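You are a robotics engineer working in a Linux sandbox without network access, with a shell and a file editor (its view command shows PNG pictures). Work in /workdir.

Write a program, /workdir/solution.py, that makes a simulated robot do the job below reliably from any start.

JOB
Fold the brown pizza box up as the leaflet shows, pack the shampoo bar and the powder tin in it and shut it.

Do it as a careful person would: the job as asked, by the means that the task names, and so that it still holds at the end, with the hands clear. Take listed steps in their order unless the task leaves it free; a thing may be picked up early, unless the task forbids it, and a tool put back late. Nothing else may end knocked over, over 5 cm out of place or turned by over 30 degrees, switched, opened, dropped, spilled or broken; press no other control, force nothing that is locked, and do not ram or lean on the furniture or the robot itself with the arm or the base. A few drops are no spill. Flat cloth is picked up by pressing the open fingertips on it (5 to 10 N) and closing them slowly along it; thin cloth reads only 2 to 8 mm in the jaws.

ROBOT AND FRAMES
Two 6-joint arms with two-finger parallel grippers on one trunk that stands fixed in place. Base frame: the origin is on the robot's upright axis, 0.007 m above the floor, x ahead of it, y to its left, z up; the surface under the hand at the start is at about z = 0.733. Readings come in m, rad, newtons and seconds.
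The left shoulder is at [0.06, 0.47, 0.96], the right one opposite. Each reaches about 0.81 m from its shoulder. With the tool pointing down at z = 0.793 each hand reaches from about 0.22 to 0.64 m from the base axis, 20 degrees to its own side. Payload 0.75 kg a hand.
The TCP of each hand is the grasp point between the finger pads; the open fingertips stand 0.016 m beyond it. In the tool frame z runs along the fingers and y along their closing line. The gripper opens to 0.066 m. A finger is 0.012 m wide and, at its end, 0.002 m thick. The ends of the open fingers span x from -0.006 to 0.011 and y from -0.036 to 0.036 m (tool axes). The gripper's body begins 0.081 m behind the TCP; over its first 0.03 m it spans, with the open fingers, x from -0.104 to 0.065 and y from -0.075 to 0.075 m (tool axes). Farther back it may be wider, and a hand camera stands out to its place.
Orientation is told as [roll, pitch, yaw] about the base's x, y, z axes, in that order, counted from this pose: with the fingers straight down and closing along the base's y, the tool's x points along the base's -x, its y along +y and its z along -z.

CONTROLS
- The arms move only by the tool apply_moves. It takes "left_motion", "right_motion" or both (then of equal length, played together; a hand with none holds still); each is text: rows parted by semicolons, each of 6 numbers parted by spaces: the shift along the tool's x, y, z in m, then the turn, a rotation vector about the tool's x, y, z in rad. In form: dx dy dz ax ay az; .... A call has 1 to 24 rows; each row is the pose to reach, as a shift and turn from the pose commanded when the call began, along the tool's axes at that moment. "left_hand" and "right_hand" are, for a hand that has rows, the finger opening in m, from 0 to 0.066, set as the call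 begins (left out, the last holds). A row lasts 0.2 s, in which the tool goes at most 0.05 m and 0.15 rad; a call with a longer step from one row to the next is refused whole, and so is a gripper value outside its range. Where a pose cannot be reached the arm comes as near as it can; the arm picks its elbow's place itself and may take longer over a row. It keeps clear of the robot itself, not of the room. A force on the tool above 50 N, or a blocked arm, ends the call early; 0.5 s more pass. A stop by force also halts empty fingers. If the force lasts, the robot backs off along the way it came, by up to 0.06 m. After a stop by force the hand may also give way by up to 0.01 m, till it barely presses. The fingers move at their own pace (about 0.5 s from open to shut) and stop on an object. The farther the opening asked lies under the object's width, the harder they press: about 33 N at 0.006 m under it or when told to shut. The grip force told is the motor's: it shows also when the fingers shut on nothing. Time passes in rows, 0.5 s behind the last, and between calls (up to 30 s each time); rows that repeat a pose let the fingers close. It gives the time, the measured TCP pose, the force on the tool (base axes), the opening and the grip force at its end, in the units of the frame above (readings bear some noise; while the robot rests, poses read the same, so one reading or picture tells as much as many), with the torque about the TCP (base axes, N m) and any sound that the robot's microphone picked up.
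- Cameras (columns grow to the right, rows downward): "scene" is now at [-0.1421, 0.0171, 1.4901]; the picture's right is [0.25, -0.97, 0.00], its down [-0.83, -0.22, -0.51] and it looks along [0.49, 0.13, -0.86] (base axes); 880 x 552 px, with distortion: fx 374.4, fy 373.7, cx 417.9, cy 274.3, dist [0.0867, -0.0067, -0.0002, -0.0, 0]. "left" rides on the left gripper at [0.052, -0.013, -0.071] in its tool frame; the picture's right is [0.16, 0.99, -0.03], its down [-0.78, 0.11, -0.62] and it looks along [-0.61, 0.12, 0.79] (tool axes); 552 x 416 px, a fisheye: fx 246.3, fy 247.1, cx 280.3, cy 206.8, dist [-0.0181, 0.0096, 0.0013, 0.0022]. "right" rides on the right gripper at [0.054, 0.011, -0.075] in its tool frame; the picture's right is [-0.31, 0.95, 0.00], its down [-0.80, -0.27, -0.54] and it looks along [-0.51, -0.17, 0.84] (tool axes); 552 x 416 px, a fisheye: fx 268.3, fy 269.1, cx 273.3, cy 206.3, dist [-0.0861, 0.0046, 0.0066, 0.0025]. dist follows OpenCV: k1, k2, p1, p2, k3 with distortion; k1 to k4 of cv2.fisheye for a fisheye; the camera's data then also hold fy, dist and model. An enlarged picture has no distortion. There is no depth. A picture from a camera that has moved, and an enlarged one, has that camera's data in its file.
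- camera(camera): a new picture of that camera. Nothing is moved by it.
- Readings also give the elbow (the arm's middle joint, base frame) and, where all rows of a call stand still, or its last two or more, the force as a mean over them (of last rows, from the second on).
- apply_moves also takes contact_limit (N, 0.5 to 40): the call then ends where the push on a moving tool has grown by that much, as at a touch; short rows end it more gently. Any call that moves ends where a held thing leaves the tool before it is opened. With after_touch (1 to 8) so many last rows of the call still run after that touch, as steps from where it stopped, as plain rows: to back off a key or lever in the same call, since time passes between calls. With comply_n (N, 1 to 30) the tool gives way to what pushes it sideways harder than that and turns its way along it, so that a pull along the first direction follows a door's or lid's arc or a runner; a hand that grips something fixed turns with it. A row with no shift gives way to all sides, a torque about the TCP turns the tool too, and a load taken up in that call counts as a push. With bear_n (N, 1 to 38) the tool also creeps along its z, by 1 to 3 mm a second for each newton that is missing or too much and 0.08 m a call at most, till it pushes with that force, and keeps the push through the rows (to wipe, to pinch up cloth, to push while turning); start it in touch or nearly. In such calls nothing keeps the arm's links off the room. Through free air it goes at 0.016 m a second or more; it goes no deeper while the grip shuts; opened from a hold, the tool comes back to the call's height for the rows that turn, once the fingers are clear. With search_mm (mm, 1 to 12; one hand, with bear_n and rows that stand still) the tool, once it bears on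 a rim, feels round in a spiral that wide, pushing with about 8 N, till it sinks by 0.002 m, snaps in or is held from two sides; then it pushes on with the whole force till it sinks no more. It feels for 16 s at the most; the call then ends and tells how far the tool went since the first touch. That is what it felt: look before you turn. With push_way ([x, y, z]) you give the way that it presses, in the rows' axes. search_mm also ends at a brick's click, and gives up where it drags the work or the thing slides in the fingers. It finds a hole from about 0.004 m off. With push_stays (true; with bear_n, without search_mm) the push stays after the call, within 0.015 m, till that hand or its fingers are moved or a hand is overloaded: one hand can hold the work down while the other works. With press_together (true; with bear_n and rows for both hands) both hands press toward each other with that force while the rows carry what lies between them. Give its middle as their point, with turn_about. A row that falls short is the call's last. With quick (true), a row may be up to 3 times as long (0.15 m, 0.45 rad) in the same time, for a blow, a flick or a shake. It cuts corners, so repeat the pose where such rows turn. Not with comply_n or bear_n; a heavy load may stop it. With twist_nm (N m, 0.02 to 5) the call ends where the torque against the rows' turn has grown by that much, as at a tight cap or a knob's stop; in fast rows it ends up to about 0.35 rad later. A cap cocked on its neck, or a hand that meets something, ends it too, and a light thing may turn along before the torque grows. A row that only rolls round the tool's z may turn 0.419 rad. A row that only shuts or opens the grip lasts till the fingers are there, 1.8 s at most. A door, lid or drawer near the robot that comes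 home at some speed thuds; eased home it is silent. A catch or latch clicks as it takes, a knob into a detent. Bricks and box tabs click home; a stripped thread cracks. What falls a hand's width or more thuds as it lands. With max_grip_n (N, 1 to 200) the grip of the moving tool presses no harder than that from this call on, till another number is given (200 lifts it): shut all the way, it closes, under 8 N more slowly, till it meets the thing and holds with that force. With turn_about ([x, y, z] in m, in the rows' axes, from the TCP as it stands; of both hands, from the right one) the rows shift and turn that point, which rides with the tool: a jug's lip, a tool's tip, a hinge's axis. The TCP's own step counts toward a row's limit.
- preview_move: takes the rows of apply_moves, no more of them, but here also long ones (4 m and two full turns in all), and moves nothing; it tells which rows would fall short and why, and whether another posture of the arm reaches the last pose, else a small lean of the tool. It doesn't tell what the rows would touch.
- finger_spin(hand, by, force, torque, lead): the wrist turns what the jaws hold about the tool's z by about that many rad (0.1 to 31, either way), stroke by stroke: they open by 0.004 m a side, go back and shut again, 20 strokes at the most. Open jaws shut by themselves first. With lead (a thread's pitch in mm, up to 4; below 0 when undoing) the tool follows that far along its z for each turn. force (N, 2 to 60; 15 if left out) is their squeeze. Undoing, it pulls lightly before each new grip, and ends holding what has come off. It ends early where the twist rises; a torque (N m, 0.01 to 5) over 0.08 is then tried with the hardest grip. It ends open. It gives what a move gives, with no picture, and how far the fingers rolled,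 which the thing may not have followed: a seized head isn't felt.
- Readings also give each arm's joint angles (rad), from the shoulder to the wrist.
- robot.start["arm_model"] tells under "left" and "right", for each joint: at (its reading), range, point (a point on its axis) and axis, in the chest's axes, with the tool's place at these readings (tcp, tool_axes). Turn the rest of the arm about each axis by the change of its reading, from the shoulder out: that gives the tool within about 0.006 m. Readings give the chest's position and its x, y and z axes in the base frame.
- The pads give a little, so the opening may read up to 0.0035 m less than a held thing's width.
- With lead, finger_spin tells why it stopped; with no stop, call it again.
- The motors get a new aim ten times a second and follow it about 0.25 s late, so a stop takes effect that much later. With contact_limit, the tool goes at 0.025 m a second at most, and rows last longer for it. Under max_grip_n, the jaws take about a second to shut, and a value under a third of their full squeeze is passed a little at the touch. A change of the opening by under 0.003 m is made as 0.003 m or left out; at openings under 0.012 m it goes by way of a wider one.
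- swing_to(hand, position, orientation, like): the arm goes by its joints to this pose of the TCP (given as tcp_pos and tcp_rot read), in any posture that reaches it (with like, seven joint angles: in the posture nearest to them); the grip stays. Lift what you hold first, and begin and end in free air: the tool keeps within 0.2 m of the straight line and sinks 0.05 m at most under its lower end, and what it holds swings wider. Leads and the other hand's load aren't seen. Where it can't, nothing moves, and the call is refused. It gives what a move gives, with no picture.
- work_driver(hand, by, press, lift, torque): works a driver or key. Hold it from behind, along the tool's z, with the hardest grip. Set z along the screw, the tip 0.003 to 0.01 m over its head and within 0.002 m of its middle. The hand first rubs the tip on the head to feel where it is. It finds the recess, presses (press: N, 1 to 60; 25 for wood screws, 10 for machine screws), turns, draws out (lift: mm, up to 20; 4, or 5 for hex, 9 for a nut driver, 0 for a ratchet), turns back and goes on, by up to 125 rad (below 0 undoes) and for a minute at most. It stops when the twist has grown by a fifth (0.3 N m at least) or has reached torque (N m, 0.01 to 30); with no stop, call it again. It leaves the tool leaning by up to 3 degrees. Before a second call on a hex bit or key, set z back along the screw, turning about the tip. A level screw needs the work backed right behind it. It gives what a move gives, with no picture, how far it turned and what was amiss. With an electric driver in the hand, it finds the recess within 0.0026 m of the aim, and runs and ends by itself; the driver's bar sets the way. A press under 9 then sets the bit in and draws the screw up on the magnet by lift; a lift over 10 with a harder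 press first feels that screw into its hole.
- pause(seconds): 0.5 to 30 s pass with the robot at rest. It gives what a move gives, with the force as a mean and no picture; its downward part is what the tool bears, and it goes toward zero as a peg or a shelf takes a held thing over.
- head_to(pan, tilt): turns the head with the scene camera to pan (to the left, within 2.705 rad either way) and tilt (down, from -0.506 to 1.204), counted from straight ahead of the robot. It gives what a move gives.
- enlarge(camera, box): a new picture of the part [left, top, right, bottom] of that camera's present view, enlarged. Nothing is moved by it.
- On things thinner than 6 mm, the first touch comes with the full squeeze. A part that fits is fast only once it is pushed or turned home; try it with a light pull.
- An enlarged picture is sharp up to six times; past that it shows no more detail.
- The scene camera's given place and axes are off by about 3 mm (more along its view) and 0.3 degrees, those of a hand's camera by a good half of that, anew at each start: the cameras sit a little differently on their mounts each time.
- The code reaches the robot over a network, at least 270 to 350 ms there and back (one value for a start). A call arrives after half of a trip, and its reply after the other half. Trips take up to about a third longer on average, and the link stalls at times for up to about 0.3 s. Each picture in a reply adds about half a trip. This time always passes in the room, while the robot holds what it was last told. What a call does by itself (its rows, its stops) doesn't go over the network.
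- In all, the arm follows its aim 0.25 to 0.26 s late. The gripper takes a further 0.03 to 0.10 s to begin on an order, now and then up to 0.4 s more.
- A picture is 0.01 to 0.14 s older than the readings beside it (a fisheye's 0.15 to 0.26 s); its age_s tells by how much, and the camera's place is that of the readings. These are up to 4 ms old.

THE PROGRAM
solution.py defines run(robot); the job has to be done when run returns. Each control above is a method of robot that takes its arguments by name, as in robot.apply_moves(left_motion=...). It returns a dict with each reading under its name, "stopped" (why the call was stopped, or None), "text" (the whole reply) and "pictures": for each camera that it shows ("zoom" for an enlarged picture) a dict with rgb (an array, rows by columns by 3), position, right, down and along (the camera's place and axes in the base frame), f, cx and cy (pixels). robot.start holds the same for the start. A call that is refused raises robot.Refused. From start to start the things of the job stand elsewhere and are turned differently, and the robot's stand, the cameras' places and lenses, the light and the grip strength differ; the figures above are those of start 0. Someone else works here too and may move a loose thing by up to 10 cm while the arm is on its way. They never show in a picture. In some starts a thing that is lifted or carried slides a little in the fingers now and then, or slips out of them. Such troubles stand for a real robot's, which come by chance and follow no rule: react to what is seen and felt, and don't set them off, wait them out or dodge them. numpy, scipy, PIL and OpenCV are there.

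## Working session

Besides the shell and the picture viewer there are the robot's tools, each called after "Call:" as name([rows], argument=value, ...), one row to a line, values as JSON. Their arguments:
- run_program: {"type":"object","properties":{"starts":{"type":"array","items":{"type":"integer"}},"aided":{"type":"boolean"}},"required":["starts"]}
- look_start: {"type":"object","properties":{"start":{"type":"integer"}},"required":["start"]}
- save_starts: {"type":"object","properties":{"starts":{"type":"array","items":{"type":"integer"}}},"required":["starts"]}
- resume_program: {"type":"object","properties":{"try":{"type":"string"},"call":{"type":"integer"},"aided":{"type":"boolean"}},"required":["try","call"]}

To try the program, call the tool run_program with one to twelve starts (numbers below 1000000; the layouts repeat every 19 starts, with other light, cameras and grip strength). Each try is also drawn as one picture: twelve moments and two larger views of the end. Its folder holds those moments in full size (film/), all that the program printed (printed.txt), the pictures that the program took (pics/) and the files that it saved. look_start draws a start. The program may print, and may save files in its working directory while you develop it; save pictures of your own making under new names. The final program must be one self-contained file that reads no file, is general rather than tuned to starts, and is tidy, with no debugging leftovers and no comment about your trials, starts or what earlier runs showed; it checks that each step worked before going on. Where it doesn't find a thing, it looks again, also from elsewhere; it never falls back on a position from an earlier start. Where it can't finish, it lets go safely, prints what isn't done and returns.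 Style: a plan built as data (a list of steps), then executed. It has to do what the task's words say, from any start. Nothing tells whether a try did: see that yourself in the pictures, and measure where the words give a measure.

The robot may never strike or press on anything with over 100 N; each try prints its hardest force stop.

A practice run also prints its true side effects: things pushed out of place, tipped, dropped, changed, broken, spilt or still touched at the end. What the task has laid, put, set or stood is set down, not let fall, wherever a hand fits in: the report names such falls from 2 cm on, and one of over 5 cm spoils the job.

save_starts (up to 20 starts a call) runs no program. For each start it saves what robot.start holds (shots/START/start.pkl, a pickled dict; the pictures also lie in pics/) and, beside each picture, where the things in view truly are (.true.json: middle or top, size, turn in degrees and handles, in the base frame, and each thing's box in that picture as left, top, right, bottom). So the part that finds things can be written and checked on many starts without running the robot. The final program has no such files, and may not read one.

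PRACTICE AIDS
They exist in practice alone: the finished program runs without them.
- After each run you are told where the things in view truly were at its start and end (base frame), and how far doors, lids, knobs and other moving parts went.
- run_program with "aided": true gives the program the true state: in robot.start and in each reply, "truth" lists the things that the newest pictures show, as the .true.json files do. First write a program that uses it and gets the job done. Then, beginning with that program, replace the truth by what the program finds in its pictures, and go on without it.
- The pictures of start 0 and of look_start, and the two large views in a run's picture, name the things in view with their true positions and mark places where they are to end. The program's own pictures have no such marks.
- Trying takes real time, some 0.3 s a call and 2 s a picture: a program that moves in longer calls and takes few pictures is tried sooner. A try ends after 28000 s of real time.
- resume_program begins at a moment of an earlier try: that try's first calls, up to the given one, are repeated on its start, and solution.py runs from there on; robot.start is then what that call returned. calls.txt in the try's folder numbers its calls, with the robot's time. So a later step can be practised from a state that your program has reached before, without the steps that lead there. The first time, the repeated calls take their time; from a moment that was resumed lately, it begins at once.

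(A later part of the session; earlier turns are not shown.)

```bash
cd /workdir && cat src/30_box.py src/40_vision.py
```

```text
# ------------------------------------------------------------------------------------- the box
# The box's own axes start on the table under the middle of its base: x goes to the far side and
# y to the front wall. Outlines are those of the flat blank and begin with the panel's crease.

Panel = namedtuple('Panel', 'parent crease outline')
CARD = 3.0
HALF_WIDTH, HALF_LENGTH, WALL = 81.5, 76.6, 48.0
EAR_CREASE, ROLL_CREASE, FRONT_EDGE, LID_CREASE, FLAP_CREASE = 73.3, 131.4, 177.5, -124.6, -267.7
SIDES, ENDS = {'far': 1, 'near': -1}, {'front': 1, 'back': -1}


def blank_panels():
    def strip(parent, crease, start, end, half, end_half):
        return Panel(parent, crease,
                     np.array([(-half, start), (half, start), (end_half, end), (-end_half, end)]))

    panels = {
        'base': strip(None, None, -HALF_LENGTH, HALF_LENGTH, HALF_WIDTH, HALF_WIDTH),
        'front wall': strip('base', 'front wall', HALF_LENGTH, HALF_LENGTH + WALL, 82.3, 82.3),
        'wall top': strip('front wall', 'roll', HALF_LENGTH + WALL, ROLL_CREASE, 78.5, 78.5),
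        'inner wall': strip('wall top', 'roll', ROLL_CREASE, FRONT_EDGE, 78.5, 76),
        'back wall': strip('base', 'back wall', -HALF_LENGTH, LID_CREASE, HALF_WIDTH, HALF_WIDTH),
        'lid': strip('back wall', 'lid', LID_CREASE, FLAP_CREASE, 77, 77),
        'flap': strip('lid', 'flap', FLAP_CREASE, -306.8, 72.5, 61)}
    for side, sign in SIDES.items():
        for name, parent, outline in (
                ('side', 'base', [(81.5, -73.3), (81.5, 73.3), (129.6, 73.3), (129.6, -73.3)]),
                ('front ear', f'{side} side',
                 [(84.4, 73.3), (127.7, 73.3), (127.7, 112.5), (117.8, 132.9), (84.4, 132.9)]),
                ('back ear', f'{side} side',
                 [(84.4, -73.3), (127.7, -73.3), (127.7, -108), (118, -128.7), (84.4, -128.7)]),
                ('wing', 'lid', [(77, -260.5), (77, -130.5), (88, -133), (97, -140), (105.5, -151),
                                 (117.3, -174), (117.3, -245)])):
            name = f'{side} {name}'
            panels[name] = Panel(parent, name, np.array(outline) * (sign, 1))
    return panels


def outward_normals(outline):
    normals = unit(np.roll(outline, -1, axis=0) - outline) @ [[0, -1], [1, 0]]
    return normals * np.sign(normals[0] @ (outline[0] - outline.mean(axis=0)))


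def half_planes(outline):
    normals = outward_normals(outline)
    return np.resize(np.c_[normals, np.sum(normals * outline, axis=1)], (7, 3)).T


def within_panels(flat):
    """For each panel, which of its row of points (x, y of the flat blank) lie on it."""
    return (flat @ BOUNDS[:, :2] < BOUNDS[:, 2:]).all(axis=2)


def edge_samples(spacing=7):
    """Points along all outlines: each one's panel, place and outward normal."""
    rows = []
    for index, (_, _, outline) in enumerate(PANELS.values()):
        for start, end, normal in zip(outline, np.roll(outline, -1, 0), outward_normals(outline)):
            count = max(1, int(np.linalg.norm(end - start) / spacing))
            rows += [(index, *(start + (end - start) * (k + 0.5) / count), 0, *normal, 0)
                     for k in range(count)]
    rows = np.array(rows)
    return rows[:, 0].astype(int), rows[:, 1:4], rows[:, 4:]


PANELS = blank_panels()
CREASES = {name: (np.r_[outline[0], 0], np.cross(Z, np.r_[outward_normals(outline)[0], 0]))
           for name, (_, _, outline) in PANELS.items()}
BOUNDS = np.array([half_planes(panel.outline) for panel in PANELS.values()])
EDGE_PANEL, EDGE_POINT, EDGE_NORMAL = edge_samples()
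EDGE_IS_CUT = ~within_panels((EDGE_POINT + EDGE_NORMAL)[None, :, :2]).any(axis=0)


class Box:
    """Where the box stands and how far each of its creases is folded."""

    def __init__(self, place, angles=None):
        self.place = place
        self.angles = angles or {panel.crease: 0.0 for panel in PANELS.values()}

    def at(self, point, axes=np.eye(3)):
        return self.place @ pose(point, axes)

    def way(self, vector):
        return self.place[:3, :3] @ vector

    def folded(self, angles):
        return Box(self.place, {**self.angles, **angles})

    def moved(self, place):
        return Box(place, self.angles)

    def frames(self):
        """For each panel, the pose that takes its flat outline to the middle of its card."""
        frames = {}
        for name, panel in PANELS.items():
            point, axis = CREASES[name]
            parent = frames[panel.parent] if panel.parent else self.at(CARD / 2 * Z)
            frames[name] = parent @ swung(point, axis * self.angles[panel.crease])
        return frames

    def stack(self):
        return np.array(list(self.frames().values()))

    def edge_points(self, chosen, flat):
        frames = self.stack()[EDGE_PANEL[chosen]]
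        return np.einsum('nij,...nj->...ni', frames[:, :3, :3], flat) + frames[:, :3, 3]

    def first_hit(self, eye, points):
        """What share of the way to each point the line of sight goes before it meets card."""
        frames = self.stack()
        local = (np.r_[[eye], points] - frames[:, None, :3, 3]) @ frames[:, :3, :3]
        start, way = local[:, :1], local[:, 1:] - local[:, :1]
        share = (np.sign(start[..., 2]) * CARD / 2 - start[..., 2]) / (way[..., 2] + 1e-9)
        met = within_panels((start + share[..., None] * way)[..., :2]) & (share > 0)
        return np.where(met, share, np.inf).min(axis=0)


# ------------------------------------------------------------------------------ seeing the box

PLATE = (np.eye(4), np.array([[(-400, -700, 700)], [(179, 700, 834)]], float))
EDGE_BLEED = 0.55
SLIDING, LEVEL, FLOATING = (0, 1, 5), (0, 1, 2, 5), (0, 1, 2, 3, 4, 5)

Edges = namedtuple('Edges', 'chosen flat pixels normals weights')


def sample(image, pixels):
    return map_coordinates(image, [pixels[..., 1], pixels[..., 0]], order=1, mode='nearest')


def blurred(image, sigma):
    return cv2.GaussianBlur(image, (0, 0), sigma)


class View:
    """A picture with its camera's pose and lens, and the robot's blocks that stand in its way."""

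    def __init__(self, rgb, place, lens, screens=()):
        self.rgb, self.place, self.lens, self.screens = np.float32(rgb), place, lens, screens
        self.eye, self.size = place[:3, 3], np.array(rgb.shape[1::-1])
        red, _, blue = cv2.split(blurred(self.rgb, 0.7))
        cast = np.percentile((red / (blue + 1))[red >= 0.5 * np.percentile(red, 90)], 25)
        self.brown = (red - cast * blue) / (blurred(cv2.dilate(red, np.ones((13, 13))), 4) + 25)
        lit = np.float32(red > 0.45 * np.percentile(red, 90))
        self.card = np.clip(4 * self.brown / np.percentile(self.brown, 92) - 2, -lit, 1)

    def moved(self, place, screens):
        """The same camera at another place, to tell what it would have in sight."""
        other = copy.copy(self)
        other.place, other.eye, other.screens = place, place[:3, 3], screens
        return other

    def project(self, points):
        x, y, z = np.moveaxis(carry(inverse(self.place), points), -1, 0)
        radius, k = np.hypot(x, y) + 1e-9, self.lens.get('dist', (0, 0))
        if self.lens.get('model') == 'fisheye':
            slant = np.arctan2(radius, z)
        else:
            slant, k = radius / np.maximum(z, 1), k[:2]
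        scale = slant * np.polyval([*k[::-1], 1], slant ** 2) / radius
        return np.stack([self.lens['cx'] + self.lens['f'] * scale * x,
                         self.lens['cy'] + self.lens.get('fy', self.lens['f']) * scale * y], -1)

    def onto_level(self, points, height):
        """Where the lines of sight through some points meet a level plane."""
        rays = points - self.eye
        return self.eye + rays * (height - self.eye[2]) / rays[..., 2:]

    def shows(self, points):
        """Which points lie within the picture and not behind the robot."""
        pixels = self.project(points)
        seen = ((pixels > 5) & (pixels < self.size - 6)).all(axis=1)
        if self.lens.get('model') == 'fisheye':
            seen &= np.linalg.norm(pixels - self.size / 2, axis=1) < 0.48 * self.size[0]
        for place, corners in self.screens:
            eye = carry(inverse(place), self.eye)
            shares = (corners - eye)[:, None] / (carry(inverse(place), points) - eye + 1e-9)[:, None]
            enter, leave = shares.min(axis=0).max(axis=2), shares.max(axis=0).min(axis=2)
            seen &= ~((0 < enter) & (enter < np.minimum(leave, 1))).any(axis=1)
        return seen

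    def from_above(self, centre, reach, grain):
        """The same sight as a map of a level plane, with x down its rows and y along them."""
        counts = np.int32(np.array(reach) / grain)
        grid = np.mgrid[-counts[0]:counts[0] + 1, -counts[1]:counts[1] + 1, :1][..., 0]
        pixels = np.float32(self.project(centre + grain * np.moveaxis(grid, 0, -1)))
        drop = self.eye - centre
        smooth = blurred(self.rgb, 0.35 * grain * self.lens['f'] / np.linalg.norm(drop))
        rgb = cv2.remap(smooth, pixels, None, cv2.INTER_LINEAR, borderMode=cv2.BORDER_REPLICATE)
        row, column = counts + drop[:2] / grain
        lens = {'f': drop[2] / grain, 'cx': column, 'cy': row}
        return View(rgb, pose(self.eye, np.stack([Y, X, -Z], axis=1)), lens, self.screens)


def visible_edges(box, view):
    """The outline points at which a brown face ends against a dark cut or the background."""
    frames = box.stack()
    eyes = np.einsum('pji,pj->pi', frames[:, :3, :3], view.eye - frames[:, :3, 3])
    sight = unit(eyes[EDGE_PANEL] - EDGE_POINT)
    flat = EDGE_POINT + np.sign(sight) * Z * CARD / 2
    points, beyond, along = box.edge_points(
        slice(None), np.array([flat, flat + 1.5 * EDGE_NORMAL, flat + np.cross(Z, EDGE_NORMAL)]))
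    in_front, behind = box.first_hit(view.eye, np.r_[points, beyond]).reshape(2, -1)
    cut_shows = EDGE_IS_CUT & (np.sum(sight * EDGE_NORMAL, axis=1) > 0.25)
    chosen = np.flatnonzero((cut_shows | np.isinf(behind)) & (in_front > 0.998)
                            & (np.abs(sight[:, 2]) > 0.08))
    chosen = chosen[view.shows(points[chosen])]
    pixels, beyond, along = view.project(np.array([points, beyond, along])[:, chosen])
    normals = unit(along - pixels) @ [[0, 1], [-1, 0]]
    normals *= np.sign(np.sum(normals * (beyond - pixels), axis=1, keepdims=True))
    slant = np.sum(sight * np.cross(Z, EDGE_NORMAL), axis=1)[chosen]
    return Edges(chosen, flat[chosen], pixels, normals, np.sqrt(1 - slant ** 2))


def brown_drop(view, edges, offsets, span=1.2):
    """How much the brown falls off outward, at some offsets (pixels) from each edge point."""
    normals = edges.normals[:, None]
    pixels = (edges.pixels[:, None] + np.asarray(offsets)[:, None] * normals
              + np.multiply.outer((-3, -1, 1, 3), normals @ [[0, 1], [-1, 0]]))
    inside, outside = sample(view.brown, np.array([pixels - span * normals, pixels + span * normals]))
    return np.mean(inside - outside, axis=0)


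def agreement(box, view):
    """How well the picture bears out each visible edge point (0 to 1), and their weights."""
    edges = visible_edges(box, view)
    drop = brown_drop(view, edges, (-1, 0, 1), span=2).max(axis=1)
    return np.clip(drop / 0.1, 0, 1), edges.weights


def support(box, view, par=0.4):
    agree, weights = agreement(box, view)
    return (agree - par) @ weights


def cover(box, view):
    """By what area the card outweighs the background within the box's silhouette."""
    inside = np.zeros(view.card.shape, np.uint8)
    for frame, (_, _, outline) in zip(box.stack(), PANELS.values()):
        corners = np.vstack([np.insert(outline, 2, z, axis=1) for z in (-CARD / 2, CARD / 2)])
        cv2.fillPoly(inside, [cv2.convexHull(np.int32(view.project(carry(frame, corners)) + 0.5))], 1)
    grain = np.linalg.norm(box.place[:3, 3] - view.eye) / view.lens['f']
    return view.card[inside > 0].sum() * grain ** 2


def likeness(box, view):
    agree, weights = agreement(box, view)
    return agree @ weights / (weights.sum() + 3)


def pulled(box, view, edges, targets, freedoms, creases, slack):
    """The box, changed so that its edges pass through the target pixels."""
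    def changed(numbers):
        motion = np.zeros(6)
        motion[list(freedoms)] = numbers[:len(freedoms)]
        angles = {name: box.angles[name] + by for name, by in zip(creases, numbers[len(freedoms):])}
        return box.moved(box.place @ nudge(motion)).folded(angles)

    def misses(numbers):
        pixels = view.project(changed(numbers).edge_points(edges.chosen, edges.flat))
        return np.r_[np.sum((pixels - targets) * edges.normals, axis=1) * edges.weights,
                     0.03 * numbers]

    start = np.zeros(len(freedoms) + len(creases))
    return changed(least_squares(misses, start, loss='cauchy', f_scale=slack, max_nfev=15).x)


def fitted(box, view, freedoms=SLIDING, creases=(), reaches=(20, 12, 6, 3)):
    """Draws the box onto the nearby edges of a picture, in rounds of shrinking reach (pixels)."""
    for reach in reaches:
        edges = visible_edges(box, view)
        offsets = np.linspace(-reach, reach, 49)
        drop = brown_drop(view, edges, offsets) * (1 - 0.3 * (offsets / max(reach, 12)) ** 2)
        best = offsets[drop.argmax(axis=1)]
        found = (drop.max(axis=1) > 0.035) & (np.abs(best) < reach)
        edges = Edges(*(part[found] for part in edges))
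        targets = edges.pixels + (best[found, None] + EDGE_BLEED) * edges.normals
        box = pulled(box, view, edges, targets, freedoms, creases, reach / 5)
    return box


def searched(box, view, turns, freedoms=SLIDING):
    """Looks for the box all over a picture, turned by each of some angles."""
    slope = -np.dstack(np.gradient(blurred(view.brown, 2))[::-1])
    slope /= np.linalg.norm(slope, axis=2, keepdims=True) + 0.015
    margin = view.size // 2
    slope = np.pad(slope, [(margin[1],) * 2, (margin[0],) * 2, (0, 0)])
    trials = []
    for angle in turns:
        turned = box.moved(box.at((0, 0, 0), turn(angle * Z)))
        edges = visible_edges(turned, view)
        stencil = np.zeros((*view.brown.shape, 2), np.float32)
        stencil[tuple(np.int32(edges.pixels.round()).T[::-1])] = edges.normals
        _, score, _, spot = cv2.minMaxLoc(cv2.matchTemplate(slope, stencil, cv2.TM_CCORR))
        trials.append((score, turned, edges, spot - margin))
    _, turned, edges, shift = max(trials, key=lambda trial: trial[0])
    return pulled(turned, view, edges, edges.pixels + shift, freedoms, (), 1000)


def scanned(box, view, crease, low, high):
    """The box with one crease at the angle, within limits, that suits the picture best."""
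    def merit(trial):
        surprise = min(abs(trial.angles[crease] - box.angles[crease]), 40)
        return support(trial, view, 0.7) + cover(trial, view) / 25 - surprise / 20

    step = 1 if crease in ('back wall', 'lid', 'roll') else 2
    return max((box.folded({crease: angle}) for angle in np.arange(low, high + 1, step)), key=merit)
```

```bash
cd /workdir && cat src/50_job.py src/90_plan.py
```

```text
# ---------------------------------------------------------------------- looking and calibrating

BENCH = np.array([420, -50, 742.])
HEAD_POSES = ((0, 0.95), (-0.4, 0.85), (0.4, 0.85))
GOOD_LIKENESS = 0.6
OVER_WALLS = 80
KEPT_BEND = 0.62
ARM_PLAY = np.repeat([0.5, 0.12], 3)

Sighting = namedtuple('Sighting', 'arm joints hand scale')


class Job:
    """The robot and what is known of the work."""

    def __init__(self, robot):
        self.link = Link(robot)
        self.arms = self.left, self.right = self.link.left, self.link.right
        self.head_poses = itertools.cycle(HEAD_POSES)
        self.scene_fix, self.calibrated = np.eye(4), False
        self.box = self.overview = self.clutter = self.goal = None
        self.bends = {}

    def level(self, height):
        return self.box.place[2, 3] + height

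    def lifted(self, place, height=OVER_WALLS):
        return shifted(place, max(0, self.level(height) - place[2, 3]) * Z)

    def expect(self, angles):
        self.box = self.box.folded(angles)

    def overbend(self, crease, usual):
        """How far to bend a crease so that it rests upright, going by how it sprang back before."""
        if crease in self.bends and self.box.angles[crease] > 70:
            usual = self.bends[crease] + (90 - self.box.angles[crease]) / KEPT_BEND
        self.bends[crease] = min(usual, 174)
        return self.bends[crease]

    def view(self, picture, fix):
        axes = np.stack([picture[key] for key in ('right', 'down', 'along')], axis=1)
        place = pose(np.array(picture['position']) * 1000, Rotation.from_matrix(axes).as_matrix())
        screens = [PLATE, *self.left.screens(), *self.right.screens()]
        return View(picture['rgb'], fix @ place, picture, screens)

    def picture(self, camera):
        return self.link.call('camera', camera=camera)['pictures'][camera]

    def hand_view(self, arm):
        hand = shifted(arm.tip, arm.drop * Z) @ arm.mount
        return self.view(self.picture(arm.name), hand @ inverse(arm.reading))

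    def survey(self):
        self.overview = self.view(self.picture('scene'), self.scene_fix)
        return self.overview

    def close_up(self, points, margin=14):
        """An enlarged picture of the scene that takes in the given points."""
        pixels, size = self.overview.project(points), self.overview.size
        low, high = pixels.min(axis=0) - margin, pixels.max(axis=0) + margin
        half = np.clip(max((high - low) / size), 1 / 6, 1) * size / 2
        middle = np.clip((low + high) / 2, half, size - half)
        frame = [int(edge) for edge in (*(middle - half), *(middle + half))]
        reply = self.link.call('enlarge', camera='scene', box=frame)
        return self.view(reply['pictures']['zoom'], self.scene_fix)

    def box_view(self):
        return self.close_up(self.box.edge_points(slice(None), EDGE_POINT))

    def seek(self, turns):
        """Finds the box roughly, wherever on the bench it is."""
        middle = np.r_[BENCH[:2], self.box.place[2, 3]]
        plan = self.survey().from_above(middle, (400, 800), 4)
        box = searched(self.box, plan, turns)
        self.box = fitted(searched(box, plan, (-2, 0, 2)), self.overview, reaches=(5, 3, 2))

    def look(self, ranges=None):
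        """Measures where the box stands, and the given creases within their ranges of angles."""
        ranges, freedoms = ranges or {}, SLIDING if self.calibrated else LEVEL
        for _ in range(3):
            view = self.box_view()
            box = fitted(self.box, view, freedoms)
            for crease, limits in ranges.items():
                box = scanned(box, view, crease, *limits)
            box = fitted(box, view, freedoms, list(ranges), (6, 3))
            if likeness(box, view) > GOOD_LIKENESS:
                self.box = box
                return box
            self.seek(range(-48, 49, 4))
        raise Trouble('the box is not to be made out')

    def look_at_lid(self, ranges=None):
        wall, lid = self.box.angles['back wall'], self.box.angles['lid']
        return self.look({'back wall': (wall - 20, wall + 15), 'lid': (lid - 4, lid + 4),
                          **(ranges or {})})


def find_blank(job):
    pan, tilt = next(job.head_poses)
    job.link.call('head_to', pan=pan, tilt=tilt)
    for arm in job.arms:
        arm.settle()
        arm.park()
    job.box = Box(pose(BENCH))
    job.seek(range(-180, 180, 4))
    job.look()


def certainty(blank, view, hand):
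    """A matrix that scales an error of the hand's pose by how surely its camera would show it."""
    edges = visible_edges(blank, view)
    points = carry(inverse(hand), blank.edge_points(edges.chosen, edges.flat))
    slopes = edges.weights * np.array([
        np.sum((view.project(carry(hand @ nudge(step), points)) - edges.pixels) * edges.normals, 1)
        for step in np.eye(6)])
    doubt = np.linalg.inv(slopes @ slopes.T + 1e-4 * np.eye(6)) + np.diag(ARM_PLAY ** 2)
    return np.linalg.cholesky(np.linalg.inv(doubt)).T


def viewpoints(job, arm, count=8):
    """Poses from which the hand's camera sees the blank well, in very different postures."""
    camera = job.view(job.link.robot.start['pictures'][arm.name], inverse(arm.first_reading))
    choices = []
    for x, y, height, forward, outward, spin in np.random.default_rng(0).uniform(
            (320, -330, 70, -25, -5, -160), (410, 150, 190, 10, 45, 160), (1000, 6)):
        place = pose((x, y, job.box.place[2, 3] + height),
                     upright(forward, -arm.sense * outward, spin))
        if arm.leeway(place) > 0.25 and len(choices) < 300:
            view = camera.moved(place @ camera.place, [PLATE, (place, hand_blocks(WIDE_OPEN))])
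            choices.append((np.linalg.det(certainty(job.box, view, place)), arm.joints_for(place)))
    if len(choices) < 4 * count:
        raise Trouble(f'the {arm.name} hand has no good view of the blank')
    choices.sort(key=lambda choice: -choice[0])
    postures = np.array([joints for _, joints in choices[:len(choices) // 4]])
    chosen = [postures[0]]
    while len(chosen) < count:
        apart = np.linalg.norm((postures[:, None] - chosen) * (2, 2, 2, 2, 2, 1), axis=2)
        chosen.append(postures[apart.min(axis=1).argmax()])
    return [arm.pose_at(joints) for joints in sorted(chosen, key=lambda joints: joints[5])]


def solve_offsets(job, sightings, blank):
    """Fits the arms' joint offsets, their cameras' mounts and the blank's pose to the sightings.

    Returns the blank's pose and by how many standard errors each sighting disagrees.
    """
    spread = np.r_[np.tile(np.repeat([0.02, 0.05, 1.5, 0.2], 3), 2), 15, 15, 10, 1]

    def adopt(numbers):
        numbers = numbers * spread
        for arm, own in zip(job.arms, numbers[:24].reshape(2, 12)):
            arm.offsets, arm.mount = own[:6], nudge(own[6:])
        return blank @ pose(numbers[24:27], turn(numbers[27] * Z))

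    def misses(numbers):
        place = adopt(numbers)
        return np.concatenate([
            scale @ difference(place @ hand, arm.pose_at(joints + arm.offsets) @ arm.mount)
            for arm, joints, hand, scale in sightings] + [numbers])

    result = least_squares(misses, np.zeros(28), loss='soft_l1', f_scale=2, max_nfev=20)
    return adopt(result.x), np.sqrt(np.mean(result.fun[:-28].reshape(-1, 6) ** 2, axis=1))


def calibrate(job):
    """Uses the flat blank as a target to bring both arms and the scene camera into agreement."""
    before = blank = job.look()
    sightings, misses = [], [np.inf]
    for arm in (job.right, job.left):
        for place in viewpoints(job, arm):
            arm.travel(place, grip=WIDE_OPEN)
            arm.settle()
            view, hand = job.hand_view(arm), arm.tip @ arm.mount
            guesses = blank, searched(blank, view, (-4, 0, 4), FLOATING)
            seen = max((fitted(guess, view, FLOATING, (), (24, 16, 10, 6, 3, 2))
                        for guess in guesses), key=lambda box: support(box, view))
            if support(seen, view) > 20 and likeness(seen, view) > GOOD_LIKENESS:
                sightings.append(Sighting(arm, arm.joints_for(arm.reading),
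                                          inverse(seen.place) @ hand, certainty(seen, view, hand)))
                found, misses = solve_offsets(job, sightings, before.place)
                blank = blank.moved(found)
        arm.park()
    view = job.box_view()
    drift = np.abs(difference(before.place, fitted(before, view).place)).max()
    fewest = min(sum(sighting.arm is arm for sighting in sightings) for arm in job.arms)
    job.calibrated = drift < 1 and fewest >= 5 and np.median(misses) < 3
    if job.calibrated:
        apparent = fitted(before, view, FLOATING, (), (8, 4, 3, 2))
        job.scene_fix = blank.place @ inverse(apparent.place) @ job.scene_fix
        job.box = blank
        job.survey()


# ------------------------------------------------------------------------------------- the plan

Step = namedtuple('Step', 'name action arguments check tries')


def blank_found(job):
    return job.box is not None


def calibrated(job):
    return job.calibrated


def near_goal(job):
    return at_goal(job, 25, 20)


def folded_to(crease, low, high, widest=115):
    """A check that a crease rests within some angles."""
    def check(job):
        look = job.look_at_lid if job.box.angles['back wall'] > 0 else job.look
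        return low <= look({crease: (0, widest)}).angles[crease] <= high
    return check


def tabs_home(job):
    return job.link.clicks >= 2


PLAN = [
    Step('find the flat box', find_blank, (), blank_found, 3),
    Step('calibrate on it', calibrate, (), calibrated, 3),
    Step('drag it within reach', drag_blank, (), near_goal, 6),
    Step('raise the far side', raise_side, ('far',), folded_to('far side', 52, 105), 3),
    Step('square the box up', slide_blank, (FLAT_STAND,), at_goal, 3),
    Step('crease the far side', crease_side, ('far',), folded_to('far side', 75, 105), 3),
    Step('raise the near side', raise_side, ('near',), folded_to('near side', 52, 105), 3),
    Step('crease the near side', crease_side, ('near',), folded_to('near side', 75, 105), 3),
    Step('slide the box nearer', slide_blank, (EAR_STAND,), at_goal, 3),
    *(Step(f'fold the {side} {end} ear in', fold_ear, (side, end),
           folded_to(f'{side} {end} ear', 72, 110), 3) for side in SIDES for end in ENDS),
    Step('curl the front edge', curl_front, (), folded_to('roll', 1.2, 30, 20), 3),
    Step('roll the front wall over the ears', roll_front, (), folded_to('roll', 40, 70, 70), 3),
    Step('lock its tabs', lock_front, (), tabs_home, 1),
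    Step('raise the back wall', raise_back_wall, (), folded_to('back wall', 22, 70, 70), 2),
    Step('fold the near wing', fold_lid_panel, ('near wing', (-104, -228), -10, (90, 90)),
         folded_to('near wing', 45, 100), 3),
    Step('crease the near wing', crease_wing, ('near',), folded_to('near wing', 83, 105), 3),
    Step('fold the far wing', fold_lid_panel, ('far wing', (104, -228), 17, (65, 65)),
         folded_to('far wing', 45, 100), 3),
    Step('crease the far wing', crease_wing, ('far',), folded_to('far wing', 83, 105), 3),
    Step('fold the flap', fold_lid_panel, ('flap', (0, -286), 0, (None, 20)),
         folded_to('flap', 45, 90), 3),
    Step('crease the lid', crease_lid, (), folded_to('lid', 15, 70, 70), 2),
    Step('shut the lid', shut_lid, (), folded_to('lid', 85, 100, 100), 1),
]


def let_go(job):
    """Opens both hands and draws them back from whatever they touch."""
    for arm in job.arms:
        try:
            arm.move(grip=min(arm.opening + 25, WIDE_OPEN), push=NO_PUSH, rows=4)
            if job.box is not None and arm.aim[2, 3] < job.level(250):
                arm.move(shifted(arm.aim @ pose(-55 * Z), 10 * Z), stride=12)
                arm.travel(job.lifted(arm.aim, 130))
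            arm.park()
        except Trouble as trouble:
            print(f'The {arm.name} hand could not draw back: {trouble}.')


def perform(job, step):
    for _ in range(step.tries):
        try:
            step.action(job, *step.arguments)
            if step.check(job):
                return True
            print(f'Trying to {step.name}: the check did not pass.')
        except Trouble as trouble:
            print(f'Trying to {step.name}: {trouble}.')
            let_go(job)
    return False


def run(robot):
    job = Job(robot)
    for index, step in enumerate(PLAN):
        if not perform(job, step):
            let_go(job)
            print('Not done:', '; '.join(later.name for later in PLAN[index:]) + '.')
            return
    print('The box is folded, packed and shut.')
```

```bash
cd /workdir && cat src/60_fold.py
```

```text
# ------------------------------------------------------------------------------ room to work in
# A stand is where on the bench the box is best worked on: its x, y and heading, how much of a
# departure from each matters alike, and how far the work reaches toward the box's own +y.

Stand = namedtuple('Stand', 'best tolerance front')
BEST_REACH = 385
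FLAT_STAND = Stand((395, -185, 3), (10, 45, 9), 220)
EAR_STAND = Stand((360, -185, 3), (10, 45, 7), 220)
ROLLING_STAND = Stand((370, -175, 3), (15, 25, 7), 110)
PACKING_STAND = Stand((372, -100, 3), (10, 30, 6), 110)


def clutter(job):
    """Points (x, y) on the outlines of all else that is on the bench, and of the bench itself."""
    middle, reach, grain = np.array([440, -180, job.box.place[2, 3]]), np.array([201, 480, 0]), 3
    view = job.close_up(middle + reach * [(-1, -1, 0), (-1, 1, 0), (1, 0, 0)], margin=4)
    light = np.log(view.from_above(middle, reach[:2], grain).rgb.mean(axis=2) + 15)
    sharp = np.abs(blurred(light, 0.8) - blurred(light, 1.8)) > 0.02
    _, labels, stats, _ = cv2.connectedComponentsWithStats(
        cv2.morphologyEx(np.uint8(sharp), cv2.MORPH_CLOSE, np.ones((3, 3))))
    cells = np.argwhere(sharp & (stats[labels, cv2.CC_STAT_AREA] > 150))
    points = middle - reach + grain * np.c_[cells, np.zeros(len(cells))]
    outline = view.onto_level(job.box.edge_points(slice(None), EDGE_POINT), middle[2])
    own = cKDTree(outline).query(points)[0] < 14
    return points[~own & np.isinf(job.box.first_hit(view.eye, points))
                  & view.shows(points - 14 * X), :2]


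def stand_place(job, stand):
    """The pose nearest to a stand at which the box and the hands keep clear of the clutter."""
    room = half_planes(np.array([(-135, stand.front), (125, stand.front), (160, stand.front - 60),
                                 (160, -340), (-60, -340), (-135, -130)]))
    trials = []
    for steps in itertools.product(np.arange(-1.5, 2.1, 0.5), np.arange(-5, 1.1, 0.25),
                                   np.arange(-2.5, 2.6, 0.5)):
        x, y, angle = stand.best + np.multiply(stand.tolerance, steps)
        place = pose((x, y, job.box.place[2, 3]), turn(angle * Z))
        depths = (room[2] - (job.clutter - (x, y)) @ place[:2, :2] @ room[:2]).min(axis=1)
        trials.append(((depths.max(initial=0) / 5) ** 2 + np.dot(steps, steps), place))
    return min(trials, key=lambda trial: trial[0])[1]


def pin(job, arm, point, axes, force, opening=WIDE_OPEN):
    """Holds the box down by setting both fingertips on one of its points."""
    place = job.box.at(point, axes)
    if arm.push.any():
        if np.linalg.norm(difference(arm.aim, place)[:3]) < 6:
            return
        unpin(job, arm)
    arm.hop(shifted(place, 25 * Z), job.level(OVER_WALLS), opening)
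    place = job.look().at(point, axes)
    arm.move(shifted(place, 25 * Z), shifted(place, 8 * Z), place, stride=8)
    arm.move(push=-force * Z, rows=4)
    if point[2] == CARD:
        arm.gauge()
        arm.move()


def unpin(job, arm):
    arm.move(push=NO_PUSH, rows=3)
    arm.move(shifted(arm.aim, 6 * Z), job.lifted(arm.aim), stride=15, rows=2)


def choose_goal(job, stand):
    job.right.park()
    job.look()
    job.clutter = clutter(job)
    job.goal = stand_place(job, stand)


def drag_blank(job):
    """Drags the flat blank toward its first stand under two fingertips."""
    choose_goal(job, FLAT_STAND)
    pin(job, job.right, (0, -50, CARD), upright(0, 0, 90), 9)
    job.right.move(job.goal @ inverse(job.box.place) @ job.right.aim, stride=8, swivel=1.7)
    job.box = job.box.moved(job.goal)
    unpin(job, job.right)


def slide_blank(job, stand):
    """Slides the blank to a stand by its raised far side."""
    arm, grasp = job.right, pose((HALF_WIDTH, -40, 12), upright(0, 0, 90))
    choose_goal(job, stand)
    if at_goal(job):
        return
    arm.hop(job.lifted(job.box.place @ shifted(grasp, 8 * X), 64), job.level(OVER_WALLS), 50)
    place = job.look().place
    arm.move(*(place @ shifted(grasp, (8, 0, height)) for height in (52, 0)), stride=15)
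    arm.move(place @ grasp, grip=0, rows=4)
    arm.move(job.goal @ grasp, stride=10, swivel=2)
    job.box = job.box.moved(job.goal)
    arm.move(grip=50, rows=3)
    arm.move(job.lifted(arm.aim))


def at_goal(job, shift=9, angle=3.5):
    miss = difference(job.goal, job.look().place)
    return np.linalg.norm(miss[:2]) < shift and abs(miss[5]) < angle


# ------------------------------------------------------------------------------ sides and ears

def astride(box, panel, out, height, lean, opening):
    """The pose of jaws across a crease of the flat box, from the place of their inner fingertip.

    That tip is `out` beyond the crease; the hand leans outward by `lean`.
    """
    point, axis = CREASES[panel]
    outward, tilt = np.cross(Z, axis), turn(-lean * axis)
    inner = outward * (point @ outward + out) + height * Z
    return box.at(inner + tilt @ outward * opening / 2, tilt @ upright(0, 0, 90 * abs(axis[1])))


def pry(job, panel, length, gap):
    """Bends a lying panel a little further up; tells whether the jaws have shut on its faces.

    One fingertip pins the card just inside the crease while the other bites the free edge and
    rocks upward. The crease keeps some of the bend.
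    """
    arm, box = job.right, job.box
    angle = box.angles[PANELS[panel].crease]
    bite, force, lean, rock = ((16, 26, 3, 25) if angle < 4 else (12, 16, 0, 45) if angle < 20 else
                               (10, 10, 0, 45) if angle < 30 else (16, 8, 0, 45))
    span = gap + length * cos(angle)
    wide = np.clip(span + 10, 20, WIDE_OPEN)
    arm.move(astride(box, panel, -gap - 2, 12, lean, wide), grip=wide, rows=2)
    arm.move(astride(box, panel, -gap - 2, CARD, lean, wide), stride=3)
    arm.move(push=-force * Z, rows=3)
    arm.move(astride(box, panel, -gap - 2, CARD, lean, span + 2 if angle < 30 else span / 2),
             grip=0, squeeze=bite, rows=6)
    span = arm.opening
    if span < 12:
        return True
    arm.move(*(astride(box, panel, -gap, CARD, lean - by, span) for by in np.linspace(0, rock, 24)))
    if arm.opening < 12 and angle > 20:
        return True
    wide = min(span + 10, WIDE_OPEN)
    arm.move(astride(box, panel, -gap, CARD + 1.5, lean - rock + 9, wide),
             grip=wide, push=NO_PUSH, rows=4)
    arm.move(astride(box, panel, -gap, 15, 0, wide), rows=4)
    return False


def raise_side(job, side):
    """Pries a side off the table until it can be gripped, and bends it past upright."""
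    arm, panel = job.right, f'{side} side'
    arm.hop(astride(job.box, panel, -6, 60, 0, 60), job.level(OVER_WALLS), WIDE_OPEN)
    for _ in range(9):
        angle = job.box.angles[panel]
        job.look({panel: (max(0, angle - 6), angle + 22)})
        if pry(job, panel, WALL, 4):
            break
    else:
        raise Trouble('it does not come off the table')
    job.expect({panel: 90})
    box = job.look({panel: (0, 120)})
    arm.move(astride(box, panel, -1.5, 4, 0, CARD), push=-5 * Z, grip=0, rows=4)
    arm.move(astride(box, panel, -3, 4, -48, CARD), swivel=3)
    arm.move(astride(box, panel, -1.5, 5, 5, CARD), push=NO_PUSH, swivel=4.5)
    arm.move(astride(box, panel, -15, 8, 0, 44), grip=44, rows=3)
    arm.move(job.lifted(arm.aim))
    job.expect({panel: 70})


def crease_side(job, side):
    """Bends a side so far over the base that it springs back to upright."""
    arm, panel, inside = job.right, f'{side} side', 38
    arm.hop(astride(job.box, panel, -33, 70, 0, WIDE_OPEN), job.level(OVER_WALLS), WIDE_OPEN)
    box = job.look()
    arm.move(*(astride(box, panel, -33, height, 0, WIDE_OPEN) for height in (70, 12)), stride=15)
    arm.move(astride(box, panel, -inside, CARD, -3, WIDE_OPEN), push=-20 * Z, rows=5)
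    for angle in np.linspace(78, 141, 7):
        lean = np.interp(angle, (76, 97, 138), (3, 16, 47))
        out, up = turn((angle - lean) * Z)[:2, :2] @ (WALL, -1.5) + turn(-lean * Z)[:2, :2] @ (
            inside, -1.5)
        opening = max(out - 0.087 * up,
                      (inside * sin(angle) + 1.5 * cos(angle) + 1.5) / sin(angle - lean))
        arm.move(astride(box, panel, -inside, CARD, -lean, opening), grip=opening - 2.5, rows=3)
    arm.move(astride(box, panel, -inside, CARD, -45, WIDE_OPEN), grip=WIDE_OPEN, rows=4)
    arm.move(astride(box, panel, -inside, CARD, -15, WIDE_OPEN), push=-3 * Z)
    arm.move(*(astride(box, panel, -33, height, 0, WIDE_OPEN) for height in (12, OVER_WALLS)),
             push=NO_PUSH)
    job.expect({panel: 90})


def hold_blank(job, across):
    """The left hand holds the blank down by its front edge, to one side of the middle."""
    point = (24 if across > 0 else -40, 164, CARD)
    azimuths = heading(job.box.way(Y)) + np.array([0, -8, 8, -16, 16])
    axes = job.left.roomiest([leaning(azimuth, 40) for azimuth in azimuths],
                             carry(job.box.place, [point]))
    pin(job, job.left, point, job.box.place[:3, :3].T @ axes, 20, 56)


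def fold_ear(job, side, end):
    """Grips an ear from above and turns it so far in that it springs back to a right angle.

    Where the wrist cannot roll far enough, the jaws start askew and close as the ear comes round.
    """
    arm, panel, across, along = job.right, f'{side} {end} ear', SIDES[side], ENDS[end]

    def grasp(angle, height=28):
        outward = np.array([-across * sin(angle), along * cos(angle), 0])
        spin = heading(outward) + (0 if (side, end) == ('near', 'back') else 180)
        return job.box.at((across * HALF_WIDTH, along * EAR_CREASE, height) + 42 * outward,
                          upright(0, 0, spin))

    start = job.box.angles[panel]
    square = next(angle for angle in start + np.arange(0, 180, 3)
                  if min(arm.leeway(grasp(angle + by)) for by in range(0, 70, 5)) > 0.03)
    arm.travel(with_axes(job.box.at((0, -30, OVER_WALLS)), arm.aim))
    hold_blank(job, -across)
    arm.travel(with_axes(arm.aim, grasp(square)))
    arm.hop(with_axes(grasp(start, 64), arm.aim), job.level(64), WIDE_OPEN if square > start else 44)
    job.look()
    top = job.overbend(panel, 155)
    arm.move(*(with_axes(grasp(start, height), arm.aim) for height in (64, 34)), stride=15)
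    for angle in np.arange(start + 12, square, 12):
        arm.move(with_axes(grasp(angle, 34), arm.aim), grip=10 + (square - angle) / 2, rows=2)
    arm.move(grasp(square))
    arm.move(grip=0, squeeze=12, rows=6)
    arm.move(*map(grasp, np.linspace(square, top, 24)), swivel=7.5)
    arm.move(*map(grasp, np.linspace(top, 92, 11)), swivel=7.5)
    arm.move(grip=30, rows=3)
    arm.move(grasp(100, 64))
    job.expect({panel: 85})


# ------------------------------------------------------------------------ front and back walls

def on_inner_wall(wall, roll, reach):
    """A point on the outside of the inner wall, near its near end and `reach` from its crease."""
    frame = Box(np.eye(4)).folded({'front wall': wall, 'roll': roll}).frames()['inner wall']
    return carry(frame, (-50, ROLL_CREASE + reach, -CARD / 2))


def curl_front(job):
    """Leaves the blank's front edge standing a little off the table."""
    if job.left.push.any():
        unpin(job, job.left)
    job.left.park()
    job.right.hop(astride(job.box, 'inner wall', -4, 30, 0, 58), job.level(OVER_WALLS), 58)
    job.look()
    pry(job, 'inner wall', FRONT_EDGE - ROLL_CREASE, 2)
    job.right.move(job.lifted(job.right.aim))
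    job.expect({'roll': 3})


def roll_front(job):
    """The left hand scoops the front wall up and rolls it over the ears; the right holds."""
    left, right, opening = job.left, job.right, 34
    goal = stand_place(job, ROLLING_STAND)
    axes = left.roomiest([leaning(azimuth, 42, 90) for azimuth in (90, 82, 75, 100, 110)],
                         np.linspace(carry(job.box.place, (-50, 180, 10)),
                                     carry(goal, (-50, 30, 60)), 8))

    def scoop(point, place=None):
        place = job.box.place if place is None else place
        return pose(carry(place, point) - axes[:, 1] * opening / 2, axes)

    pin(job, right, (0, -5, CARD), upright(0, -22, -90), 15, 50)
    left.hop(scoop((-50, 200, 40)), job.level(OVER_WALLS), opening)
    job.look()
    left.move(scoop((-50, 194, 40)), scoop((-50, 192, 8)))
    left.move(scoop((-50, 188, 1)), push=-2 * Z, rows=3)
    left.move(scoop((-50, 164, 1)), stride=4)
    left.move(scoop(on_inner_wall(15, 9, 32)), push=NO_PUSH, stride=6)
    left.move(*(scoop(on_inner_wall(*stage)) for stage in ((28, 11, 30), (45, 11, 26))), stride=8)

    start = job.box.place
    places = [start @ nudge(difference(start, goal) * share) for share in (0.4, 0.75, 1)]
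    job.link.play(Stroke(left, [scoop(on_inner_wall(wall, 11, 26), place)
                                for wall, place in zip((58, 70, 82), places)]),
                  Stroke(right, [place @ inverse(start) @ right.aim for place in places]),
                  stride=7, swivel=1.7)
    job.box = job.box.moved(goal).folded({'front wall': 80, 'roll': 11})
    box = job.look({'front wall': (0, 92), 'roll': (0, 30)})
    if box.angles['front wall'] < 50:
        raise Trouble('the finger did not get under the front edge')
    for roll in (14, 30, 45):
        left.move(scoop(on_inner_wall(90, roll, 28)), stride=5,
                  push=box.way((0, -cos(2 * roll), -sin(2 * roll))) * min(3, roll / 9))
    left.move(pose(carry(box.place, (-50, 44, 54)), axes), grip=0, push=-2 * Z, rows=3)
    left.move(box.at((-55, 44, 53), leaning(122, 38)), push=-3 * Z)
    left.move(shifted(left.aim, -7 * Z), rows=4)
    job.expect({'front wall': 90, 'roll': 53, 'far front ear': 90, 'near front ear': 90,
                'far side': 90, 'near side': 90})


def lock_front(job):
    """The right hand squeezes the rolled wall together and presses its tabs into their slots."""
    left, right = job.left, job.right

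    def clamp(y, height):
        return job.box.at((45, y, height), upright(10, 0, 0))

    unpin(job, right)
    right.hop(job.box.at((45, 10, OVER_WALLS), upright(10, -10, 0)), job.level(OVER_WALLS), 40)
    job.look({'roll': (35, 70)})
    right.move(clamp(65, 72))
    right.move(clamp(65, 30), stride=7)
    left.move(shifted(left.aim, 30 * Z), push=NO_PUSH, stride=10)
    left.travel(shifted(left.aim, (-40, 120, 40)))
    left.park()
    right.move(clamp(66, 16), grip=30, rows=4)
    right.move(clamp(66, 7), push=-3 * Z, rows=4)
    right.move(clamp(70, 7), grip=0, push=NO_PUSH, rows=4)
    right.move(clamp(72, 8), grip=0, rows=4)
    job.expect({'roll': 90})
    for _ in range(3):
        right.move(clamp(73, 26), grip=16, push=NO_PUSH, rows=3)
        right.move(grip=0, squeeze=10, rows=5)
        right.move(clamp(73, 16), push=-12 * Z, rows=6)
        if job.link.clicks >= 2:
            break
    right.move(grip=40, push=NO_PUSH, rows=3)
    right.move(job.lifted(right.aim))


def raise_back_wall(job):
    """Holding the front wall, moves the box to its last stand and tips it up onto its back wall."""
    arm, grasp = job.right, pose((0, 73, 18), upright(0, 0, 0))
    arm.hop(job.lifted(job.box.place @ grasp), job.level(OVER_WALLS), 44)
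    box = job.look()
    arm.move(job.lifted(box.place @ grasp), box.place @ grasp, stride=15)
    arm.move(grip=0, rows=5)
    goal = stand_place(job, PACKING_STAND)
    arm.move(goal @ grasp, stride=10, swivel=2)
    tipped = [goal @ swung((0, -HALF_LENGTH, CARD / 2), angle * X) @ grasp
              for angle in range(0, 93, 4)]
    arm.move(*tipped)
    arm.move(*tipped[::-1])
    arm.move(grip=44, rows=3)
    arm.move(job.lifted(arm.aim))
    arm.travel(job.lifted(arm.aim, 230))
    arm.park()
    job.box = box.moved(goal).folded({'back wall': 42})


# -------------------------------------------------------------------------------------- the lid

def brace(job):
    """The left hand holds the box down by the top of its front wall."""
    if not job.left.push.any():
        pin(job, job.left, (0, 66, 51), upright(0, 50, -90), 18)


def behind_lid(job, target, opening):
    """Brings the right hand round the raised lid to a pose behind it."""
    arm, box = job.right, job.box
    if carry(inverse(box.place), arm.aim[:3, 3])[1] > -140 or arm.aim[2, 3] > job.level(250):
        arm.travel(job.lifted(arm.aim, 250), box.at((-40, -320, 250), upright(0, -40, 0)))
    edge = carry(inverse(box.place) @ box.frames()['lid'], (0, FLAP_CREASE - 45, 0))[1] - 35
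    ends = [shifted(place, box.way(Y) * min(0, edge - carry(inverse(box.place), place[:3, 3])[1]))
            for place in (arm.aim, target)]
    arm.travel(*ends, target, grip=opening)
    arm.settle()


def fold_lid_panel(job, panel, point, slant, lifts):
    """Grips a wing or the flap by its faces and bends it over, with the lid at the given lifts."""
    arm, back = job.right, np.array([sin(slant), -cos(slant), 0])

    def grasp(lift, angle, short=0):
        frame = job.box.folded({'back wall': lift, panel: angle}).frames()[panel]
        return frame @ pose(np.r_[point, 0] + short * back, pointing(-back, Z))

    def sweep(start, end, count):
        arm.move(*(grasp(*stage) for stage in np.linspace(start, end, count)), swivel=7.5)

    brace(job)
    rest, start = job.box.angles['back wall'], job.box.angles[panel]
    low = max(rest, 38)
    behind_lid(job, with_axes(grasp(rest, start, 55), grasp(low, start)), 50)
    rest = job.look_at_lid().angles['back wall']
    arm.move(*(with_axes(grasp(rest, start, short), grasp(low, start)) for short in (55, 0)),
             stride=15)
    arm.move(grasp(low, start), grip=0, squeeze=15, rows=7)
    sweep((low, start), (lifts[0] or low, start), 10)
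    sweep((lifts[0] or low, start), (lifts[1], 119), 22)
    sweep((lifts[1], 119), (rest + 3, 61), 14)
    arm.move(grip=34, rows=3)
    arm.move(grasp(rest + 3, 61, 60 if panel == 'flap' else 110))
    job.expect({panel: 59})


def crease_wing(job, side):
    """Takes a half-raised wing from edge to edge and bends it until it stays at a right angle."""
    arm, panel, outward = job.right, f'{side} wing', SIDES[side] * X

    def grasp(lift, angle, short=0):
        frame = job.box.folded({'back wall': lift, panel: angle}).frames()[panel]
        return frame @ pose(96 * outward + (0, -215 - short, 1.5),
                            pointing((0, cos(19), sin(19)), outward))

    def sweep(start, end, count):
        arm.move(*(grasp(*stage) for stage in np.linspace(start, end, count)))

    brace(job)
    rest, start = job.box.angles['back wall'], job.box.angles[panel]
    behind_lid(job, with_axes(grasp(rest, start, 105), grasp(max(rest, 42), start)), WIDE_OPEN)
    rest = job.look_at_lid().angles['back wall']
    top = job.overbend(panel, 162)
    arm.move(*(with_axes(grasp(rest, start, short), arm.aim) for short in (105, 0)), stride=15)
    arm.move(grasp(rest + 8, start), grip=50, rows=3)
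    arm.move(grip=0, squeeze=12, rows=6)
    if not 34 < arm.opening < 47:
        raise Trouble('the wing is not between the fingers')
    sweep((rest + 8, start), (70, start), 6)
    sweep((70, start), (70, top), 24)
    sweep((70, top), (rest + 8, 95), 20)
    arm.move(grip=WIDE_OPEN, rows=3)
    arm.move(grasp(rest + 4, 95, 110))
    job.expect({panel: 90})


def lid_frames(box, swing, flap=0):
    """The panels' frames with the lid swung by an angle from lying flat: 180 is shut."""
    wall = min(swing, 90)
    return box.folded({'back wall': wall, 'lid': swing - wall, 'flap': flap}).frames()


def crease_lid(job):
    """Pushes the lid over from behind, after which it stands about upright."""
    arm = job.right

    def push(swing, short=0):
        off = CARD / 2 + np.interp(swing, (60, 100, 180), (5, 3, 1)) + short
        point = carry(lid_frames(job.box, swing)['lid'], (0, LID_CREASE - 95, -off))
        return pose(point, job.box.way(upright(0, -np.interp(swing, (50, 180), (80, 10)), 90)))

    brace(job)
    start = job.box.angles['back wall'] + job.box.angles['lid']
    behind_lid(job, push(start, 14), 60)
    job.look_at_lid()
    arm.move(*map(push, np.linspace(start - 2, 152, 24)))
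    arm.move(*map(push, np.linspace(152, 70, 17)))
    job.expect({'back wall': 45, 'lid': 40})


def shut_lid(job):
    """The right hand brings back wall and lid over; the left tucks the flap in and presses."""
    left, right = job.left, job.right

    def straddle(swing, short=0):
        behind = job.box.at((0, -80, 35))[:3, 3]
        line = carry(lid_frames(job.box, swing)['lid'],
                     np.linspace((0, LID_CREASE - 20, -2.5), (0, LID_CREASE - 70, -2.5), 200))
        on_lid = line[np.abs(np.linalg.norm(line - behind, axis=1) - 60).argmin()]
        axes = pointing(np.cross(on_lid - behind, job.box.way(X)), on_lid - behind)
        return pose((behind + on_lid) / 2 - short * job.box.way(Y), axes)

    def front(y, height):
        return job.box.at((0, y, height), upright(0, 55, -90))

    def tuck(swing, flap):
        point = carry(lid_frames(job.box, swing, flap)['flap'], (0, FLAP_CREASE - 20, -3.5))
        return with_axes(pose(point), front(0, 0))

    brace(job)
    right.travel(straddle(125, 80), grip=60)
    right.settle()
    job.look()
    right.move(straddle(125, 50), *map(straddle, np.linspace(125, 155, 8)), stride=8)
    left.move(push=NO_PUSH, rows=3)
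    left.move(front(80, 58), front(120, 65), front(115, 120))
    job.expect({'back wall': 88, 'lid': 62})
    box = job.look({'lid': (50, 72), 'flap': (35, 80)})
    left.move(tuck(155, 25))
    left.move(*(tuck(155, flap) for flap in np.linspace(25, 108, 10)), push=box.way((0, -2.5, -1)))
    swings = np.linspace(155, 169, 10)
    job.link.play(Stroke(left, [tuck(swing, 108) for swing in swings]),
                  Stroke(right, [straddle(swing) for swing in swings], box.way((0, 3, -2))))
    left.move(front(90, 68), push=NO_PUSH, stride=6)
    right.move(push=-2 * Z)
    left.move(front(90, 100), front(50, 92))
    left.move(front(52, 54), stride=6)
    left.move(push=-8 * Z, rows=4)
    right.move(right.aim @ pose(-60 * Z), push=NO_PUSH)
    job.link.call('pause', seconds=10)
    left.move(push=NO_PUSH, rows=3)
    left.move(front(55, 130), stride=8)
    for arm in job.arms:
        arm.park()
    job.expect({crease: 90 for crease in job.box.angles if crease})
```

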